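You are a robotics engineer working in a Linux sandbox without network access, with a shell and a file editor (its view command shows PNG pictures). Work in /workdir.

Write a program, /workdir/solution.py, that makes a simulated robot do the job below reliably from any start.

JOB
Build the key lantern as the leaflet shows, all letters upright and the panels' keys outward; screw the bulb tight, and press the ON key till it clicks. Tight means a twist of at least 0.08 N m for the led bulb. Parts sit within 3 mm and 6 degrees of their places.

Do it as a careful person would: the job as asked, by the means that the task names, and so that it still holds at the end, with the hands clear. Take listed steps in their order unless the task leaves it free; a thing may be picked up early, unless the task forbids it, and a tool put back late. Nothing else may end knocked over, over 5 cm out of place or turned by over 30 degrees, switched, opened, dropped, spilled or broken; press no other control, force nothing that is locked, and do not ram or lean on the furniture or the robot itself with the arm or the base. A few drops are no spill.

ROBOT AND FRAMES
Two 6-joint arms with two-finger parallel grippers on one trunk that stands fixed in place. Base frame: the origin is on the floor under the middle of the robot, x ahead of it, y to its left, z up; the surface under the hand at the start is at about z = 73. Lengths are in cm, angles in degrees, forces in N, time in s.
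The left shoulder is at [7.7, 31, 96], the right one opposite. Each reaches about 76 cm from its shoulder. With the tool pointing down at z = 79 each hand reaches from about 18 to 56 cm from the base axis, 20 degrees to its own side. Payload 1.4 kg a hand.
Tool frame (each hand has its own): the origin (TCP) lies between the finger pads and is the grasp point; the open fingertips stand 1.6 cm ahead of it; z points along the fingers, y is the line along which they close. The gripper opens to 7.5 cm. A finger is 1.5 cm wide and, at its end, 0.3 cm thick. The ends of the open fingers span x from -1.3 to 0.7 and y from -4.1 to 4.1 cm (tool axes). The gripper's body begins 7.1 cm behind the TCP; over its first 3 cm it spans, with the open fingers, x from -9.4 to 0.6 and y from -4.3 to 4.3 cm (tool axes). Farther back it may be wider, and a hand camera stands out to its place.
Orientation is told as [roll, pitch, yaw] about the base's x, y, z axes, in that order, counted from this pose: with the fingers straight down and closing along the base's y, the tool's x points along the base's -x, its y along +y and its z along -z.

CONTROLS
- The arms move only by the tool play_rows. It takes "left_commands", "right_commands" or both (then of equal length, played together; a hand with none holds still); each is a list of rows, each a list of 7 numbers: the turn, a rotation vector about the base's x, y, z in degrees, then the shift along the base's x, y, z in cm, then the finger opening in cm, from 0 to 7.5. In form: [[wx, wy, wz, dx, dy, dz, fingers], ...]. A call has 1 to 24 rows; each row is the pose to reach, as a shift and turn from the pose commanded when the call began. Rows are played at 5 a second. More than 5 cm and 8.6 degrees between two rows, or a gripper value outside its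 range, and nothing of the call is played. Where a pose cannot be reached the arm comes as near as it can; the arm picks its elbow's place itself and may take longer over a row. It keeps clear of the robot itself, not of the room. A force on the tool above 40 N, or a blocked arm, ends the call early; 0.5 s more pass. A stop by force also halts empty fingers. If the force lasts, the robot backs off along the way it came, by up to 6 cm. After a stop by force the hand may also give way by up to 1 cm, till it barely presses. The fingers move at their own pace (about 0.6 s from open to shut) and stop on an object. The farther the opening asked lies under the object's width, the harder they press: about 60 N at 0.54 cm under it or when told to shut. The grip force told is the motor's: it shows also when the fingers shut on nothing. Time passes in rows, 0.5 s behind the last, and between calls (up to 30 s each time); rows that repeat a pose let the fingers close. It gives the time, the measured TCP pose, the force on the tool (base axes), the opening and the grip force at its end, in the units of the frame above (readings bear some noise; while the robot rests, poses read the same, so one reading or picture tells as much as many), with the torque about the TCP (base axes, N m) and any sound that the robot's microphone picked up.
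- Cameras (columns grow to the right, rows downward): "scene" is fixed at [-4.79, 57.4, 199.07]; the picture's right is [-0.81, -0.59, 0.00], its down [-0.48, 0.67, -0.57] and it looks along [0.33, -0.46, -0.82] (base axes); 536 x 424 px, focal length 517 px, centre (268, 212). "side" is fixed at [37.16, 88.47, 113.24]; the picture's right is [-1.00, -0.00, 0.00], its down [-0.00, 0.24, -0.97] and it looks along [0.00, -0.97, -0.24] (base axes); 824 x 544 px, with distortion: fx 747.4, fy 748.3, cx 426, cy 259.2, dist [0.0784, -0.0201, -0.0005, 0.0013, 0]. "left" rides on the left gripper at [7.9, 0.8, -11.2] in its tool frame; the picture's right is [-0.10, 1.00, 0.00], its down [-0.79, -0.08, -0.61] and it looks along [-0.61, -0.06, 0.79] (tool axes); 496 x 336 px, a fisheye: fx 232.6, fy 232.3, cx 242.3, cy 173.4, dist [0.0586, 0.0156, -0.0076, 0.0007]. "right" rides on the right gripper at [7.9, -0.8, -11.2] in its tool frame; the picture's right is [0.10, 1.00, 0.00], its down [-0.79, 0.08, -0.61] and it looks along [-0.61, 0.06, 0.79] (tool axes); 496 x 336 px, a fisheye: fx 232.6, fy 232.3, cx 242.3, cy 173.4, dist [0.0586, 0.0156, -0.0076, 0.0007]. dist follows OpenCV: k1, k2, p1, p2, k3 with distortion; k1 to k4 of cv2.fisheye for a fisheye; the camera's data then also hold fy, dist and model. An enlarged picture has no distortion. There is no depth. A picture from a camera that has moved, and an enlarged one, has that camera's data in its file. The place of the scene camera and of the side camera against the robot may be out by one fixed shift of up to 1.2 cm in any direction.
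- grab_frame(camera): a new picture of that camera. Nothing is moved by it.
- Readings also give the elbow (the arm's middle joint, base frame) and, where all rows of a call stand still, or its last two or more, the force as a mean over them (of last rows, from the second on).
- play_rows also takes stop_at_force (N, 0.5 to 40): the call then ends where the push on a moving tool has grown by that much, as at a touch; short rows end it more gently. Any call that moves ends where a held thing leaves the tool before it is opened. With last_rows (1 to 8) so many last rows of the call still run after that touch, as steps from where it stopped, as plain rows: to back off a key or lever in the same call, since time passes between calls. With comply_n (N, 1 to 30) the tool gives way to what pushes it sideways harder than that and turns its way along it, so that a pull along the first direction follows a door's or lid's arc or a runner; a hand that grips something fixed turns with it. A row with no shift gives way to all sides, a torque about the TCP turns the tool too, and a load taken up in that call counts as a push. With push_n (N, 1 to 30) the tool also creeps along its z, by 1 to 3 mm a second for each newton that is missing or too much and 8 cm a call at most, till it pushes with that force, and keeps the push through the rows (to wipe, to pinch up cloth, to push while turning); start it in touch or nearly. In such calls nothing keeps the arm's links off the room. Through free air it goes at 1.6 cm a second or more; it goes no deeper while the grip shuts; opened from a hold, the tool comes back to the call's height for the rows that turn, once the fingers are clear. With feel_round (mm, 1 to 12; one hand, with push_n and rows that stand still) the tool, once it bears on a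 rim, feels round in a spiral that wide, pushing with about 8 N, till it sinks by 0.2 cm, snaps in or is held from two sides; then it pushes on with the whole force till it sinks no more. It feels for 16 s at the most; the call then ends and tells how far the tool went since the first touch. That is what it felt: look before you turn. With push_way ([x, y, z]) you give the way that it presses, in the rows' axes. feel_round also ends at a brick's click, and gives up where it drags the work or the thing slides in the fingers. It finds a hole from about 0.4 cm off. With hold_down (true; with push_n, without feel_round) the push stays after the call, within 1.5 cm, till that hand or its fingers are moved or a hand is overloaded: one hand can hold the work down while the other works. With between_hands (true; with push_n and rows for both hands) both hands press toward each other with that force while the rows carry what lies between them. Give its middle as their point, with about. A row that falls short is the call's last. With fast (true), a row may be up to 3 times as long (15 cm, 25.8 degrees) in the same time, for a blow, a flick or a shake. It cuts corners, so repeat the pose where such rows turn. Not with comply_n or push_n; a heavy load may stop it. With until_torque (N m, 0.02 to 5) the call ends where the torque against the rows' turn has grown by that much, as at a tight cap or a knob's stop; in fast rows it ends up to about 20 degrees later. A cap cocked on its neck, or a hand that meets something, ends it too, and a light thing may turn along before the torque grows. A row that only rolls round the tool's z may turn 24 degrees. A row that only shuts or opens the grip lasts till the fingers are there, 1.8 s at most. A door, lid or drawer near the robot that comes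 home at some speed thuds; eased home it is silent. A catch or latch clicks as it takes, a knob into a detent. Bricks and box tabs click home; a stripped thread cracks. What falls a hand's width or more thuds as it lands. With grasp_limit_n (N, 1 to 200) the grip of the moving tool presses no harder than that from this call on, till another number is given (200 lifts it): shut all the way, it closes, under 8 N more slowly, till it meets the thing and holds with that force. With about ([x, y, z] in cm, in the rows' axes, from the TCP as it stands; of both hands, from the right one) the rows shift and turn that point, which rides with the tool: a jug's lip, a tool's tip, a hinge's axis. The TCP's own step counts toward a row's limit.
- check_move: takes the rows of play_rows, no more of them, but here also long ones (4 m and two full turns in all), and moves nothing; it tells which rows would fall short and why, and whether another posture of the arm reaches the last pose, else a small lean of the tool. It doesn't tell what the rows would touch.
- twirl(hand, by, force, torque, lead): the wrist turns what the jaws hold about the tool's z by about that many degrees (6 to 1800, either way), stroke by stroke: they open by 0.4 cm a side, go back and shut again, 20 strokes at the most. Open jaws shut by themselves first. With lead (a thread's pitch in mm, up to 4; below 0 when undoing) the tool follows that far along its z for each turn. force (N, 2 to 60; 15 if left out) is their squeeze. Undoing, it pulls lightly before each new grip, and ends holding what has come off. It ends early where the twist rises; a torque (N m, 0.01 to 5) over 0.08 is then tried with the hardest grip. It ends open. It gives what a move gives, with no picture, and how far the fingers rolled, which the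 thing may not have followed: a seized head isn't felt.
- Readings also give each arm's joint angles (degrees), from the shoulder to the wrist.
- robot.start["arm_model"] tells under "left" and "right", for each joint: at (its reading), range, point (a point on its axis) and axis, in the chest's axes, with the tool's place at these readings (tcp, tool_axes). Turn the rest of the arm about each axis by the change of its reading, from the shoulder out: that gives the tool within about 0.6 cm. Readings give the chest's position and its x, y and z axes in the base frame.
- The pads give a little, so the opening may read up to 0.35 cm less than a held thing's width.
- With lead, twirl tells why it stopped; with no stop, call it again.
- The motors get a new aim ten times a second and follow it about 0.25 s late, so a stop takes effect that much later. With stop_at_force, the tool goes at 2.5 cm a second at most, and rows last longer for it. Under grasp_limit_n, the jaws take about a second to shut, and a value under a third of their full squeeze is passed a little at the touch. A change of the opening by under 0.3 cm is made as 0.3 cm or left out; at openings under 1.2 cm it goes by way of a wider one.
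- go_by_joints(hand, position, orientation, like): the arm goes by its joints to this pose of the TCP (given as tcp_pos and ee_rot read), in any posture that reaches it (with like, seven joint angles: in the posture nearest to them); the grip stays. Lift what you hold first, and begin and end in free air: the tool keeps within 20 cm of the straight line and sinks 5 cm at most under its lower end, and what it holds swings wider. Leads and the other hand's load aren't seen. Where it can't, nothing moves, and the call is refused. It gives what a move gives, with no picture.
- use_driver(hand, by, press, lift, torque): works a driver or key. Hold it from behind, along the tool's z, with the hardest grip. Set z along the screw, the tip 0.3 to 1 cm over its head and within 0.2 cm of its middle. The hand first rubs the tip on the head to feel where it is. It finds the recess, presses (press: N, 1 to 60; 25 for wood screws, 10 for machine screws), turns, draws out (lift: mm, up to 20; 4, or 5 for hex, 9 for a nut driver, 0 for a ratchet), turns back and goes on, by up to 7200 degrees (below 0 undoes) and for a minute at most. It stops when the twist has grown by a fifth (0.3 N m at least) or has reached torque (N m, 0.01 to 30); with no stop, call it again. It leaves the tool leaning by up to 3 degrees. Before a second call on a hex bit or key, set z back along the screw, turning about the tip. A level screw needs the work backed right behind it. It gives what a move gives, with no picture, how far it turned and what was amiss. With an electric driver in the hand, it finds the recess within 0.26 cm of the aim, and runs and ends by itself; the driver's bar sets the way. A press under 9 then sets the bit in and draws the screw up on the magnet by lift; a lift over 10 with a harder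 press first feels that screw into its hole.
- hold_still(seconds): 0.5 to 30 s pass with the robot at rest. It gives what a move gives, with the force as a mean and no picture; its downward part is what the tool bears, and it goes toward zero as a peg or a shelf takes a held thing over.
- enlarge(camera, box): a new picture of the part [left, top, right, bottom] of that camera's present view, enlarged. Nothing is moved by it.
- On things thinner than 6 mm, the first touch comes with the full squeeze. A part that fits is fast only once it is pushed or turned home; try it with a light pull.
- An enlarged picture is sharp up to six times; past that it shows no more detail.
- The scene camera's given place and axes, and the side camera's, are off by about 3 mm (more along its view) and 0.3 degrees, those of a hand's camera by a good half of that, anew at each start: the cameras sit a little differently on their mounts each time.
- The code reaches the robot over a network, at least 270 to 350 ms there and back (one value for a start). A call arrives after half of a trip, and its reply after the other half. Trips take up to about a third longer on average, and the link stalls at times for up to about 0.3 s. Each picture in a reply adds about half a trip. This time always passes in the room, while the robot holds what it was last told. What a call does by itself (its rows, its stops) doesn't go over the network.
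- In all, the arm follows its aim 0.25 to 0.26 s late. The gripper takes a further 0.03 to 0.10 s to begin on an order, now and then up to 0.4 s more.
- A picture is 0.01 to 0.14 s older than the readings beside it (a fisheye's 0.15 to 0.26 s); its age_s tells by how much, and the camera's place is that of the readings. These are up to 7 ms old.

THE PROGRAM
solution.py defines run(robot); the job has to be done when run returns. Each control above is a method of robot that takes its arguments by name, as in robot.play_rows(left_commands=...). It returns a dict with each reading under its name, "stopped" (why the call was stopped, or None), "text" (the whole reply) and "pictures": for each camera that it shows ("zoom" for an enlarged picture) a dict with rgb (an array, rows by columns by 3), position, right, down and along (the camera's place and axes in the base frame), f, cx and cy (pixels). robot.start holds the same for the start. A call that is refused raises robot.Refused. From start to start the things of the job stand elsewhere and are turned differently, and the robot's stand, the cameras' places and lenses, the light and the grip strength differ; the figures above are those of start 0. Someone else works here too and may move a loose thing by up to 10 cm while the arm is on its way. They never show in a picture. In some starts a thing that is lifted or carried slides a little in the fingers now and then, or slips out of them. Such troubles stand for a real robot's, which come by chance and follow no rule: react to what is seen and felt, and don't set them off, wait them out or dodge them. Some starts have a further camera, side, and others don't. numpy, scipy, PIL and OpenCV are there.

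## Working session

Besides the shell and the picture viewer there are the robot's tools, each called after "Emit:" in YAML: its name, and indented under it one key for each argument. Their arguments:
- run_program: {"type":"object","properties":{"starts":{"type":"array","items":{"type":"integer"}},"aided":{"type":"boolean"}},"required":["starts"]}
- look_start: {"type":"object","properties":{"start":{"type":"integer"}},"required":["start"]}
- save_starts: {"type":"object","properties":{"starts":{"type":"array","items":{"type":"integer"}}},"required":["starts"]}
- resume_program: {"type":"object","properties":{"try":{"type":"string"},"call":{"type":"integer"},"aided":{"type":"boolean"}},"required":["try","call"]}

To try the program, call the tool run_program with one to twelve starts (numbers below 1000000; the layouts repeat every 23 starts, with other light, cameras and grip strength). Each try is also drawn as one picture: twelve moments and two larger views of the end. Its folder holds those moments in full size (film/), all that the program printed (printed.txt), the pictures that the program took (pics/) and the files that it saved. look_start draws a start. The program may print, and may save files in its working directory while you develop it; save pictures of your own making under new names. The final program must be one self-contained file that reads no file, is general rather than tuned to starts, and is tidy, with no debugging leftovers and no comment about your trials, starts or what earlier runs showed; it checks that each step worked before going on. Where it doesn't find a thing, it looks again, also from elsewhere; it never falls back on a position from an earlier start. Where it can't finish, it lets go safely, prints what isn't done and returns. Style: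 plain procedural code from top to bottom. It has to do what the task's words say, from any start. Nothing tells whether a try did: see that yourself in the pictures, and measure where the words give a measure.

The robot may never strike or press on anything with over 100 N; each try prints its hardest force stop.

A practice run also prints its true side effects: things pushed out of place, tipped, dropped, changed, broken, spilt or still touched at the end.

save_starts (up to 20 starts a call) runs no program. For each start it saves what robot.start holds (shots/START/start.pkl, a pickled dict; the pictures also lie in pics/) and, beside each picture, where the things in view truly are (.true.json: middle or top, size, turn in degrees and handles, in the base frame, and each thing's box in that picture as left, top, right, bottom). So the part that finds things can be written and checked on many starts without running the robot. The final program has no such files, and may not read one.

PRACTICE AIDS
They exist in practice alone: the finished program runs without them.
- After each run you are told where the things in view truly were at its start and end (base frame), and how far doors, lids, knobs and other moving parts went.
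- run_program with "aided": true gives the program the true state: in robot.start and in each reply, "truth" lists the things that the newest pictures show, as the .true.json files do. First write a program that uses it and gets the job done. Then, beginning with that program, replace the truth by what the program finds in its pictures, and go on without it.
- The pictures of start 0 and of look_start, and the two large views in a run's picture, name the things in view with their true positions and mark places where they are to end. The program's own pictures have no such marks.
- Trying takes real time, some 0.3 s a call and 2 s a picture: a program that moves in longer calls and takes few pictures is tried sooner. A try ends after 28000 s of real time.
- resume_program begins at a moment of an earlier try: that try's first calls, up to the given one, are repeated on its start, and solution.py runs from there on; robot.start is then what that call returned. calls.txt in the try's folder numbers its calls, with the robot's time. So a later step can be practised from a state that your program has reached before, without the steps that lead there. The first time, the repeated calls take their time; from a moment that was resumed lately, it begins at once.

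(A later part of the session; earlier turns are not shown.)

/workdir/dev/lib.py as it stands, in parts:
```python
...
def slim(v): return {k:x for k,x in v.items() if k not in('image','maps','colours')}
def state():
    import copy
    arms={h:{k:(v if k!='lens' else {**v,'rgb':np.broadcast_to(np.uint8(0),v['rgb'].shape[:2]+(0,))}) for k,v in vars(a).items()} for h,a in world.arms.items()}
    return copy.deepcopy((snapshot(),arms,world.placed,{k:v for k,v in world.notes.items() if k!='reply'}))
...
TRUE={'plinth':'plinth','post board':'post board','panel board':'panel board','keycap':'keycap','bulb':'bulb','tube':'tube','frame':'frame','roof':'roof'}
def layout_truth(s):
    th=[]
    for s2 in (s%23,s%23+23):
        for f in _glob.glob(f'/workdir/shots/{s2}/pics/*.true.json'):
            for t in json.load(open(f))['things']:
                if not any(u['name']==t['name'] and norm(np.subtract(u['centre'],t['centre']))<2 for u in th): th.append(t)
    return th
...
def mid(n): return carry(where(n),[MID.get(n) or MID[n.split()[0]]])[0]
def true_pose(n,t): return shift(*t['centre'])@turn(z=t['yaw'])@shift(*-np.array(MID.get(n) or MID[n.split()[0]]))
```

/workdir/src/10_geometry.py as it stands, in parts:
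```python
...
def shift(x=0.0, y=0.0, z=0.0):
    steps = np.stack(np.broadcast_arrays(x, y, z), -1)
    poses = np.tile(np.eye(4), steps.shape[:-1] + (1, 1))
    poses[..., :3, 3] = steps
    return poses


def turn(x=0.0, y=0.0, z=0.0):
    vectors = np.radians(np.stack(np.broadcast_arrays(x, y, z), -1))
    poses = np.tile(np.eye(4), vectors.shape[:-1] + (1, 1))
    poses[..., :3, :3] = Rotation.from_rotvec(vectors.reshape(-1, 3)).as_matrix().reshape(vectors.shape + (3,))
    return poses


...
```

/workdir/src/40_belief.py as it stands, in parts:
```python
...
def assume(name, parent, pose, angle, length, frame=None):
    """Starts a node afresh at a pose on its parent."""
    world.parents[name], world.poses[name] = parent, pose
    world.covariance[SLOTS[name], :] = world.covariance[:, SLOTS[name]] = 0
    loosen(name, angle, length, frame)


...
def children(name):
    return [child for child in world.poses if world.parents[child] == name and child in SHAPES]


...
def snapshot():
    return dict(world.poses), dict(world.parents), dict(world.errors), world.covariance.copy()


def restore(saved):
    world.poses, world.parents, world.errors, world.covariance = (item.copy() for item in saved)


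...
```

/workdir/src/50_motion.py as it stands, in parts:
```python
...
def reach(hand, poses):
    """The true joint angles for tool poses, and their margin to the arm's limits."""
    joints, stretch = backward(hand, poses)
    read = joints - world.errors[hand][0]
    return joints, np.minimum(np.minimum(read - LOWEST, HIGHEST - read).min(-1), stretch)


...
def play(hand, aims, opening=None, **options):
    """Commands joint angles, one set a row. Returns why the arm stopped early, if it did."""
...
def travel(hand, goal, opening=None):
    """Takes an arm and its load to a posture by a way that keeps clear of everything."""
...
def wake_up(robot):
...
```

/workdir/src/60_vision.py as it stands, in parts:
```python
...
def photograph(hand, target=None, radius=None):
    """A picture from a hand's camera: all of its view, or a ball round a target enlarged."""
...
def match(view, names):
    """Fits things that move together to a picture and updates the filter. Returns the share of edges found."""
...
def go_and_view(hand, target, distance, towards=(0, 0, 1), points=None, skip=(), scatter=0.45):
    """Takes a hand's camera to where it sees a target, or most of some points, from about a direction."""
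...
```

View /workdir/m.png

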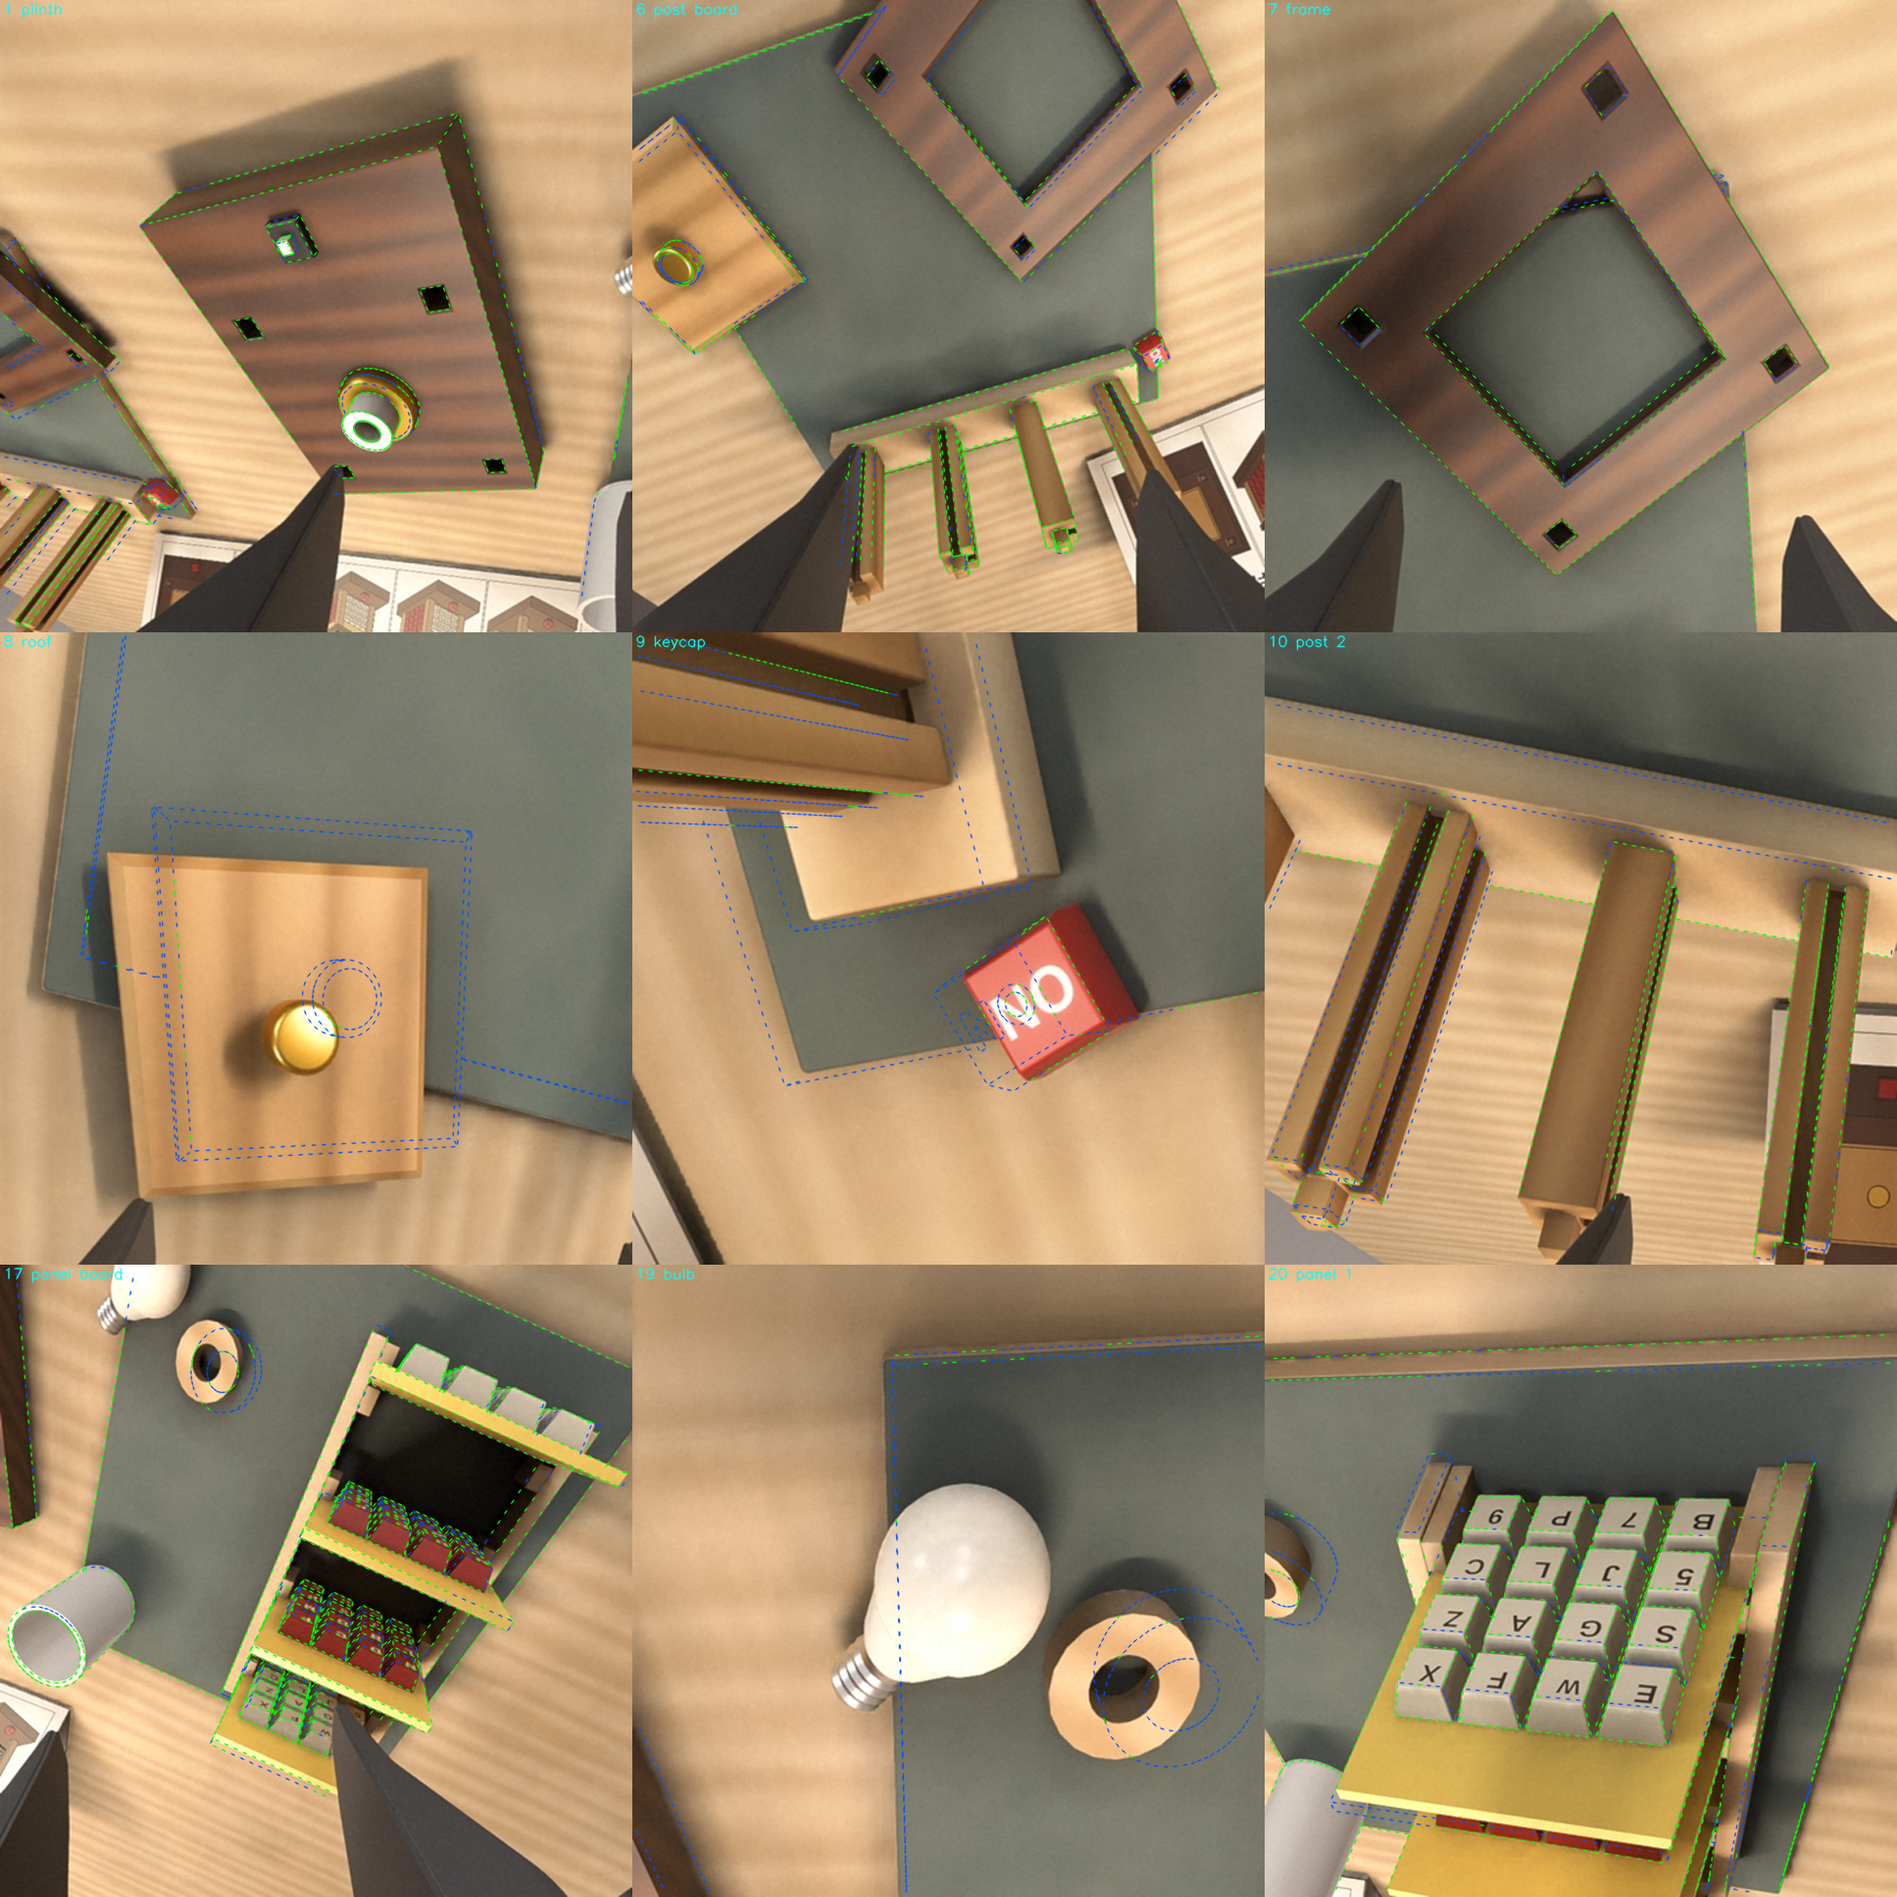

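```bash
cd /workdir && cat > solution.py <<'E'
import sys,os; sys.path.insert(0,'/workdir/dev')
import lib
from lib import *
def run(robot):
    lib.SLACK[:]=.5
    wake_up(robot); log=[]; s=int(os.getcwd().split('start')[-1]); th=layout_truth(s)
    g=lambda n:[t for t in th if TRUE[n] in t['name']]
    for n in TRUE:
        if g(n) and g(n)[0]['tilt']<1: assume(n,None,true_pose(n,g(n)[0]),(.1,.1,.4) if n!='tube' else .3,(.05,.05,.03))
    for i,(n,a) in enumerate(zip(POSTS,(180,90,180,270))): assume(n,'post board',shift(-8.4+5.6*i,8.73,2.05)@turn(z=a),.5,.08)
    for n,y in zip(PANELS,PANEL_ROWS): assume(n,'panel board',shift(-5,y)@turn(x=2),.6,.1)
    def go(h,r,az,pitch,z,spin=0,lean=0):
        T=shift(6,30,z)@turn(z=az)@shift(r)@turn(y=-pitch)@turn(x=lean)@turn(z=spin)@DOWN; T=MIRROR[h]@T@MIRROR[h]
        q,m=reach(h,T); assert m>0,(r,az,m); travel(h,q)
    def shot(h,n,c,rad,names):
        v=photograph(h,c,rad); t=time.time(); a=snapshot(); q=match(v,names) if names else 0
        if q<.35: restore(a)
        log.append((n,slim(v),state(),c,q))
    h,other=('right','left') if s<23 else ('left','right')
    go(other,24,55,12,100)
    R={'plinth':(13,28),'frame':(9,24),'roof':(7,22),'keycap':(3,20),'post 2':(8,24),'post 4':(8,24),'panel 1':(8,24),'panel 3':(8,24),'tube':(6,24),'panel board':(16,34)}
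    for k in range(44):
        n=(['plinth','plinth','frame','roof','post 2','keycap','plinth','post 4'] if h=='right' else ['plinth','plinth','panel 1','tube','panel board','panel 3'])
        n=n[k%len(n)]; d=np.r_[random.normal(size=2)*.7-(.4,0),1]
        try: go_and_view(h,mid(n),R[n][1]*random.uniform(.85,1.2),d,skip=[n],scatter=.25)
        except Trouble as e: print(e); continue
        play(h,[world.arms[h].aim]*2)
        shot(h,n,mid(n),R[n][0],[n]+children(n))
    print(np.array([l[4] for l in log]))
    pickle.dump(log,open('log.pkl','wb'))
E
```

```text
(no output)
```

Emit:
run_program:
  starts: [0,23]

```text
start 0: the program ran to its end; ended at 268 s after 138 calls; force stops 0; side effects: none; picture: runs/018_start0/film.png
truly, at the start (base frame, cm): lantern plinth middle [46.4, -10.2, 75.7], turned -80.0 degrees; frosted tube middle [57.2, 3.9, 77.9], turned 136.0 degrees; corner post middle [61.0, -36.8, 81.1], turned 82.0 degrees; corner post middle [60.2, -42.3, 81.1], turned -8.0 degrees; corner post middle [59.4, -47.9, 81.1], turned 82.0 degrees; corner post middle [58.6, -53.4, 81.1], turned 172.0 degrees; cream key panel middle [40.1, 20.3, 79.4], turned -92.0 degrees; red key panel middle [45.5, 20.1, 79.4], turned -92.0 degrees; cream key panel middle [56.3, 19.7, 79.4], turned -92.0 degrees; red key panel middle [50.9, 19.9, 79.4], turned -92.0 degrees; top frame middle [44.1, -36.0, 74.5], turned 111.0 degrees; lantern roof middle [43.6, -55.0, 75.5], turned -84.0 degrees; led bulb middle [40.6, 3.5, 75.2], turned -79.0 degrees; red keycap middle [60.5, -33.1, 74.6], turned 11.0 degrees; post board middle [51.2, -43.9, 74.5], turned -98.0 degrees; panel board middle [48.7, 15.0, 74.9], turned -92.0 degrees
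truly, at the end (base frame, cm): lantern plinth middle [37.5, -10.2, 75.7], turned -78.0 degrees; frosted tube middle [57.2, 3.9, 77.9], turned 136.0 degrees; corner post middle [61.0, -36.8, 81.1], turned 82.0 degrees; corner post middle [60.2, -42.3, 81.1], turned -8.0 degrees; corner post middle [59.4, -47.9, 81.1], turned 82.0 degrees; corner post middle [58.6, -53.4, 81.1], turned 172.0 degrees; cream key panel middle [40.1, 20.3, 79.4], turned -92.0 degrees; red key panel middle [45.5, 20.1, 79.4], turned -92.0 degrees; cream key panel middle [56.3, 19.7, 79.4], turned -92.0 degrees; red key panel middle [50.9, 19.9, 79.4], turned -92.0 degrees; top frame middle [44.1, -36.0, 74.5], turned 111.0 degrees; lantern roof middle [43.6, -55.0, 75.5], turned -84.0 degrees; led bulb middle [40.6, 3.5, 75.2], turned -79.0 degrees; red keycap middle [60.5, -33.1, 74.6], turned 11.0 degrees; post board middle [51.2, -43.9, 74.5], turned -98.0 degrees
the right camera finds no place to look from
[0.77 0.24 0.76 0.84 0.8  0.08 0.58 0.13 0.14 0.75 0.69 0.65 0.65 0.13 0.8  0.08 0.07 0.77 0.86 0.63 0.65 0.08 0.88 0.09 0.14 0.75 0.71 0.83 0.61 0.11 0.74 0.08 0.13 0.69 0.77 0.73 0.7  0.07 0.72 0.22 0.18 0.75 0.85]

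start 23: the program ran to its end; ended at 241 s after 135 calls; force stops 0; side effects: none; picture: runs/018_start23/film.png
truly, at the start (base frame, cm): lantern plinth middle [46.4, -10.2, 75.7], turned -80.0 degrees; frosted tube middle [57.2, 3.9, 77.9], turned 136.0 degrees; corner post middle [61.0, -36.8, 81.1], turned 82.0 degrees; corner post middle [60.2, -42.3, 81.1], turned -8.0 degrees; corner post middle [59.4, -47.9, 81.1], turned 82.0 degrees; corner post middle [58.6, -53.4, 81.1], turned 172.0 degrees; cream key panel middle [40.1, 20.3, 79.4], turned -92.0 degrees; red key panel middle [45.5, 20.1, 79.4], turned -92.0 degrees; cream key panel middle [56.3, 19.7, 79.4], turned -92.0 degrees; red key panel middle [50.9, 19.9, 79.4], turned -92.0 degrees; top frame middle [44.1, -36.0, 74.5], turned 111.0 degrees; lantern roof middle [43.6, -55.0, 75.5], turned -84.0 degrees; led bulb middle [40.6, 3.5, 75.2], turned -79.0 degrees; red keycap middle [60.5, -33.1, 74.6], turned 11.0 degrees; post board middle [51.2, -43.9, 74.5], turned -98.0 degrees; panel board middle [48.7, 15.0, 74.9], turned -92.0 degrees
truly, at the end (base frame, cm): lantern plinth middle [46.4, -10.2, 75.7], turned -80.0 degrees; frosted tube middle [57.2, 3.9, 77.9], turned 136.0 degrees; corner post middle [61.0, -36.8, 81.1], turned 82.0 degrees; corner post middle [60.2, -42.3, 81.1], turned -8.0 degrees; corner post middle [59.4, -47.9, 81.1], turned 82.0 degrees; corner post middle [58.6, -53.4, 81.1], turned 172.0 degrees; cream key panel middle [40.1, 20.3, 79.4], turned -92.0 degrees; red key panel middle [45.5, 20.1, 79.4], turned -92.0 degrees; cream key panel middle [56.3, 19.7, 79.4], turned -92.0 degrees; red key panel middle [50.9, 19.9, 79.4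], turned -92.0 degrees; top frame middle [44.1, -36.0, 74.5], turned 111.0 degrees; lantern roof middle [43.6, -55.0, 75.5], turned -84.0 degrees; led bulb middle [40.6, 3.5, 75.2], turned -79.0 degrees; red keycap middle [60.5, -33.1, 74.6], turned 11.0 degrees; panel board middle [48.7, 15.0, 74.9], turned -92.0 degrees; post board middle [51.2, -43.9, 74.5], turned -98.0 degrees
the left camera finds no place to look from
[0.75 0.74 0.78 0.91 0.68 0.71 0.78 0.75 0.56 0.88 0.61 0.67 0.66 0.64 0.92 0.58 0.59 0.76 0.8  0.68 0.89 0.64 0.83 0.75 0.76 0.6  0.93 0.58 0.7  0.73 0.82 0.57 0.86 0.62 0.6  0.75 0.69 0.54 0.85 0.51 0.58 0.76 0.74]
```

```bash
cd /workdir && ls && wc -l src/* dev/*
```

```text
all.txt
dev
m.png
m1.png
pics
runs
shots
solution.py
src
start0
     96 src/10_geometry.py
    184 src/20_shapes.py
     81 src/30_kinematics.py
    113 src/40_belief.py
    247 src/50_motion.py
    227 src/60_vision.py
      0 dev/__pycache__
     39 dev/a1.py
     23 dev/a2.py
     18 dev/a3.py
     23 dev/a4.py
     24 dev/a5.py
     15 dev/a6.py
     92 dev/armerr.pkl
     46 dev/ex.py
     48 dev/feas.py
     11 dev/feas2.py
     16 dev/feas3.py
     45 dev/kin.py
     42 dev/lib.py
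     12 dev/mont.py
      5 dev/v.py
     77 dev/vis0.py
   1484 totalwc: dev/__pycache__: Is a directory
```

```bash
cd /workdir && cat src/10_geometry.py src/20_shapes.py
```

```text
"""Builds the key lantern and presses its ON key.

Lengths are in cm and angles in degrees. A pose is a 4 x 4 matrix, and a twist is a small turn (radians)
and shift. The hand cameras match edge models of the parts. One Kalman filter holds the parts' poses and
the errors of the arms, so every picture also calibrates the arm that took it.
"""
import itertools
from types import SimpleNamespace

import cv2
import numpy as np
from scipy.spatial import ConvexHull
from scipy.spatial.transform import Rotation

cv2.setNumThreads(1)
norm = np.linalg.norm
random = np.random.default_rng(0)
HANDS = ("left", "right")
TABLE = 73.0


class Trouble(Exception):
    """A step did not work."""


# ---------------------------------------------------------------- poses (all take arrays as well)

def shift(x=0.0, y=0.0, z=0.0):
    steps = np.stack(np.broadcast_arrays(x, y, z), -1)
    poses = np.tile(np.eye(4), steps.shape[:-1] + (1, 1))
    poses[..., :3, 3] = steps
    return poses


def turn(x=0.0, y=0.0, z=0.0):
    vectors = np.radians(np.stack(np.broadcast_arrays(x, y, z), -1))
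    poses = np.tile(np.eye(4), vectors.shape[:-1] + (1, 1))
    poses[..., :3, :3] = Rotation.from_rotvec(vectors.reshape(-1, 3)).as_matrix().reshape(vectors.shape + (3,))
    return poses


def turn_of(poses):
    """The rotation vectors of poses."""
    matrices = poses[..., :3, :3]
    return Rotation.from_matrix(matrices.reshape(-1, 3, 3)).as_rotvec(degrees=True).reshape(matrices.shape[:-1])


def inverse(poses):
    return np.linalg.inv(poses)


def products(*factors):
    """Every product of one pose from each factor."""
    result = np.eye(4)[None]
    for factor in factors:
        result = (result[:, None] @ np.reshape(factor, (1, -1, 4, 4))).reshape(-1, 4, 4)
    return result


def carry(poses, points):
    return np.asarray(points, float) @ np.swapaxes(poses[..., :3, :3], -1, -2) + poses[..., None, :3, 3]


def unit(vectors):
    return vectors / np.maximum(norm(vectors, axis=-1, keepdims=True), 1e-9)


def twisted(twist):
    return shift(*twist[3:]) @ turn(*np.degrees(twist[:3]))


def adjoint(pose):
    """Maps a twist in the pose's own frame to the frame that the pose is given in."""
    axes = pose[:3, :3]
    return np.block([[axes, np.zeros((3, 3))], [np.cross(pose[:3, 3], axes.T).T, axes]])


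def yaw_of(pose):
    return np.degrees(np.arctan2(pose[1, 0] - pose[0, 1], pose[0, 0] + pose[1, 1]))


def tilt_of(poses):
    return np.degrees(np.arccos(np.clip(poses[..., 2, 2], -1, 1)))


def between(start, end, shares):
    """Poses on the straight way from start to end."""
    shares = np.asarray(shares, float)
    poses = turn(*np.outer(turn_of(end @ inverse(start)), shares)) @ start
    poses[:, :3, 3] = start[:3, 3] + np.outer(shares, end[:3, 3] - start[:3, 3])
    return poses


QUARTERS = turn(z=[0, 90, 180, 270])
DOWN = turn(y=180)


# ---------------------------------------------------------------- shapes
# A shape holds lists of: lines (sharp edges), cones and balls (round outlines), hulls (what hides things),
# bounds (what a hand must not hit) and spots (points of a known colour).

def shape(*parts, **own):
    keys = ("lines", "cones", "balls", "hulls", "bounds", "spots")
    return {key: [item for part in parts + (own,) for item in part.get(key, [])] for key in keys}


def oblong(width, depth, z, x=0.0, y=0.0):
    return np.array([[x + a * width / 2, y + b * depth / 2, z] for a, b in ((1, 1), (-1, 1), (-1, -1), (1, -1))])


def square(side, z, x=0.0, y=0.0):
    return oblong(side, side, z, x, y)


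def circle(radius, z, x=0.0, y=0.0, count=24):
    angles = np.linspace(0, 2 * np.pi, count, endpoint=False)
    return np.c_[x + radius * np.cos(angles), y + radius * np.sin(angles), np.full(count, z)]


def wires(*rings):
    """The edges round each ring and from each ring to the next."""
    pairs = [(ring, np.roll(ring, 1, 0)) for ring in rings] + list(zip(rings, rings[1:]))
    return {"lines": [line for pair in pairs for line in np.stack(pair, 1)]}


def hull(*rings):
    return {"hulls": [np.unique(ConvexHull(np.concatenate(rings)).equations.round(6), axis=0)]}


def bound(*rings, rounded=False):
    low, high = np.concatenate(rings).min(0), np.concatenate(rings).max(0)
    half = (high - low) / 2
    return {"bounds": [np.r_[low + half, (0, 0, half[2], half[0]) if rounded else (*half, 0)]]}


def block(*rings):
    return shape(wires(*rings), hull(*rings), bound(*rings))


def lathe(*profile, x=0.0, y=0.0, rims=True):
    """A convex turned body from (radius, z) pairs."""
    rings = [circle(radius, z, x, y) for radius, z in profile]
    return shape(*[wires(ring) for ring in rings if rims], hull(*rings), bound(*rings, rounded=True),
                 cones=[(x, y, *low, *high) for low, high in zip(profile, profile[1:])])


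def spots(colour, weight, *points):
    return {"spots": [(colour, weight, np.concatenate(points))]}


def around(ring, count=3):
    """Points spread along a ring's sides."""
    return np.concatenate([ring + share * (np.roll(ring, 1, 0) - ring) for share in np.arange(count) / count])


def plinth_shape(width=14.0, depth=17.2, height=3.0, hole=1.06, bore=0.7, socket=1.3, socket_top=2.2,
                 collar=2.13, collar_top=0.8, chamfer=0.3, housing=1.4, housing_top=0.5, stem=0.5, stem_top=1.0):
    top = oblong(width, depth, 0, 0, -1.6)
    return shape(
        block(top - (0, 0, height), top), *[wires(square(hole, 0, x, y)) for x, y, _ in square(10, 0)],
        lathe((collar, 0), (collar, collar_top - chamfer), (collar - chamfer, collar_top)),
        lathe((socket, collar_top), (socket, socket_top)), wires(circle(bore, socket_top)),
        block(square(housing, 0, *SWITCH), square(housing, housing_top, *SWITCH)),
        block(square(stem, housing_top, *SWITCH), square(stem, stem_top, *SWITCH)),
        spots("walnut", 0.7, around(oblong(12.5, 15.5, 0, 0, -1.6), 5), around(square(7, 0))),
        spots("white", 0.3, circle(1, socket_top, count=8)),
        spots("walnut", -0.5, around(oblong(17, 20.2, -1.5, 0, -1.6), 5)))


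def board_shape(width=25.0, depth=24.0, height=0.9):
    return shape(block(oblong(width, depth, -height), oblong(width, depth, 0)),
                 spots("green", 1, around(oblong(23.5, 22.5, 0), 10)),
                 spots("green", -1, around(oblong(27, 26, 0), 10)))


def post_board_shape(length=21.0, width=2.8, height=2.1, y=8.73):
    rack = oblong(length, width, height, 0, y)
    return shape(board_shape(), block(rack * (1, 1, 0), rack), spots("green", -0.6, around(rack, 6)),
                 spots("green", 0.3, around(oblong(18, 3, 0, 0, 3), 5)))


def panel_board_shape(span=5.0, rail=0.7, length=19.6, height=3.0, x=6.5, y=-6.0, ring=1.65, bore=0.8, top=1.6):
    rails = [oblong(rail, length, height, -5 + side * span) for side in (-1, 1)]
    sheets = [oblong(7, 0, z, -5, row) for row in PANEL_ROWS for z in (9, 10.5)]
    return shape(board_shape(), *[block(rail * (1, 1, 0), rail) for rail in rails],
                 lathe((ring, 0), (ring, top), x=x, y=y), wires(circle(bore, top, x, y)),
                 spots("yellow", 0.7, *sheets), spots("green", -0.3, circle(1.2, top, x, y, 8)))


def post_shape(side=1.8, height=11.2, groove=0.5, floor=0.38, peg=0.8, peg_top=12.3, tip=0.5, chamfer=0.2,
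               tenon=1.0, tenon_end=-2.0):
    """The origin is at the foot of the body, and the grooves face +x and +y."""
    s, g, f = side / 2, groove / 2, floor
    section = np.array([(-s, -s, 0), (s, -s, 0), (s, -g, 0), (f, -g, 0), (f, g, 0), (s, g, 0), (s, s, 0),
                        (g, s, 0), (g, f, 0), (-g, f, 0), (-g, s, 0), (-s, s, 0)])
    pieces = [(-s, f, -s, f), (-s, s, -s, -g), (-s, -g, -s, s), (g, s, g, s)]
    return shape(
        wires(section, section + (0, 0, height)), bound(section, section + (0, 0, height)),
        *[hull(list(itertools.product(piece[:2], piece[2:], (0, height)))) for piece in pieces],
        block(square(peg, height), square(peg, peg_top - chamfer), square(tip, peg_top)),
        block(square(tenon - 2 * chamfer, tenon_end), square(tenon, tenon_end + chamfer), square(tenon, 0)),
        spots("beech", 1, np.outer(np.arange(1, 11), (0, 0, 1))))


def panel_shape(width=9.1, height=11.0, thick=0.4, pitch=1.9, row=1.3, key=1.8, face=1.3, rise=1.0):
    """The origin is at the middle of the lower edge, and the keys face -y."""
    keys = [carry(shift((i - 1.5) * pitch, -thick / 2, row + j * pitch) @ turn(x=90), [square(key, 0), square(face, rise)])
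            for i in range(4) for j in range(4)]
    return shape(block(oblong(width, thick, 0), oblong(width, thick, height)), bound(*np.concatenate(keys)),
                 *[shape(wires(*rings), hull(*rings)) for rings in keys],
                 spots("yellow", 1, around(oblong(8, 0, 9)), around(oblong(8, 0, 10.3))))


def frame_shape(side=12.6, height=1.2, window=7.2, hole=0.88):
    bar = oblong(side, (side - window) / 2, 0, 0, (side + window) / 4)
    bars = [carry(quarter, [bar, bar + (0, 0, height)]) for quarter in QUARTERS]
    return shape(wires(square(side, 0), square(side, height)), wires(square(window, 0), square(window, height)),
                 *[wires(square(hole, height, x, y)) for x, y, _ in square(10, 0)],
                 *[shape(hull(*rings), bound(*rings)) for rings in bars],
                 spots("walnut", 1, around(square(11.5, height), 5), around(square(8.3, height), 4)),
                 spots("walnut", -0.5, around(square(4.5, 0.6))), spots("walnut", -0.5, around(square(15, 0.6), 5)))


def roof_shape(side=8.2, edge=0.4, top=7.6, height=0.7, plug=7.0, depth=0.8, stem=0.5, neck=1.4, knob=0.9, crown=2.5):
    """The origin is under the plate, where it rests on the frame."""
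    return shape(block(square(side, 0), square(side, edge), square(top, height)),
                 block(square(plug, -depth), square(plug, 0)), lathe((stem, height), (stem, neck)),
                 lathe((knob, neck), (knob, crown - 0.2), (knob - 0.2, crown)),
                 spots("beech", 0.5, around(square(6.8, height), 4), around(square(4, height))),
                 spots("brass", 0.5, circle(0.5, 2, count=8)), spots("beech", -0.4, around(square(10, 0), 4)),
                 spots("brass", -0.5, circle(2, 1, count=8)))


def tube_shape(outer=2.5, inner=2.22, height=8.0):
    """The origin is at the middle."""
    ends = (-height / 2, height / 2)
    return shape(lathe(*[(outer, z) for z in ends]), *[wires(circle(inner, z)) for z in ends],
                 spots("white", 1, *[circle(2.2, z, count=8) for z in (-3.6, -1.2, 1.2, 3.6)]),
                 spots("white", -0.8, *[circle(4.2, z, count=8) for z in (-5.2, 0, 5.2)]))


def bulb_shape(globe=1.75, waist=1.33, waist_z=-1.2, neck=0.75, neck_z=-2.75, base=0.6, end=-4.0):
    """The origin is at the middle of the globe, and the screw base points along -z."""
    rings = [circle(globe * np.cos(angle), globe * np.sin(angle), count=10) for angle in np.linspace(-1.2, 1.2, 5)]
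    return shape(hull(*rings), bound(*rings, rounded=True), {"balls": [globe]},
                 lathe((neck, neck_z), (waist, waist_z), rims=False), wires(circle(neck, neck_z)),
                 lathe((base, end), (base, neck_z)),
                 spots("white", 0.7, circle(1.2, 0, count=8), circle(0.5, 1.1, count=4)),
                 spots("white", 0.3, circle(0.3, -2.3, count=4)),
                 spots("white", -1, circle(3, 0, count=8), circle(1.5, 2.7, count=4), circle(2, -3, count=4)))


def keycap_shape(side=1.8, top=1.4, height=1.35, tall=0.55, o_x=-0.28, o_wide=0.54, n_x=0.32, n_wide=0.44, pen=0.11):
    """The origin is at the middle of the underside, and the word ON stands upright along +y."""
    a, b, c = n_wide / 2, tall / 2, n_wide / 2 - pen
    letter_n = np.array([(-a, -b), (-c, -b), (-c, b - 0.2), (c, -b), (a, -b), (a, b), (c, b), (c, 0.2 - b), (-c, b), (-a, b)])
    letter_o = [circle(1, 0, count=12) * (o_wide / 2 - inset, b - inset, 0) + (o_x, 0, height) for inset in (0, pen)]
    return shape(block(square(side, 0), square(top, height)), *[wires(ring) for ring in letter_o],
                 wires(np.c_[letter_n + (n_x, 0), np.full(10, height)]),
                 spots("red", 1, square(1.3, 0.2), square(1.1, 0.9), around(square(0.6, 0.5))),
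                 spots("red", -1, circle(2, 0.7, count=8), square(2, -0.9), square(2, 2.3)))


def hand_hulls(opening):
    """What the fingers and the palm hide, in the tool's frame."""
    x, z, thick = np.transpose([(0.75, 1.7, 0.4), (-0.55, 1.7, 0.4), (-1.4, 0.7, 0.6), (-4.8, -2.3, 1.9),
                                (0.75, -4.5, 2.8), (-7, -4.5, 2.8)])
    inner = np.full(len(x), opening / 2 - 0.12)
    sides = [hull(np.c_[x, side * inner, z], np.c_[x, side * (opening / 2 + thick), z]) for side in (-1, 1)]
    return shape(*sides, hull(*[oblong(10.4, max(opening + 5.8, 8.8), z, -4.4) for z in (-3.9, -14)]))["hulls"]


SWITCH = (0.0, -8.5)
PANEL_ROWS = (-8.1, -2.7, 2.7, 8.1)
POSTS = [f"post {number}" for number in range(1, 5)]
PANELS = [f"panel {number}" for number in range(1, 5)]
SHAPES = {"plinth": plinth_shape(), "post board": post_board_shape(), "panel board": panel_board_shape(),
          "keycap": keycap_shape(), "bulb": bulb_shape(), "tube": tube_shape(), "frame": frame_shape(),
          "roof": roof_shape(), **dict.fromkeys(POSTS, post_shape()), **dict.fromkeys(PANELS, panel_shape())}
```

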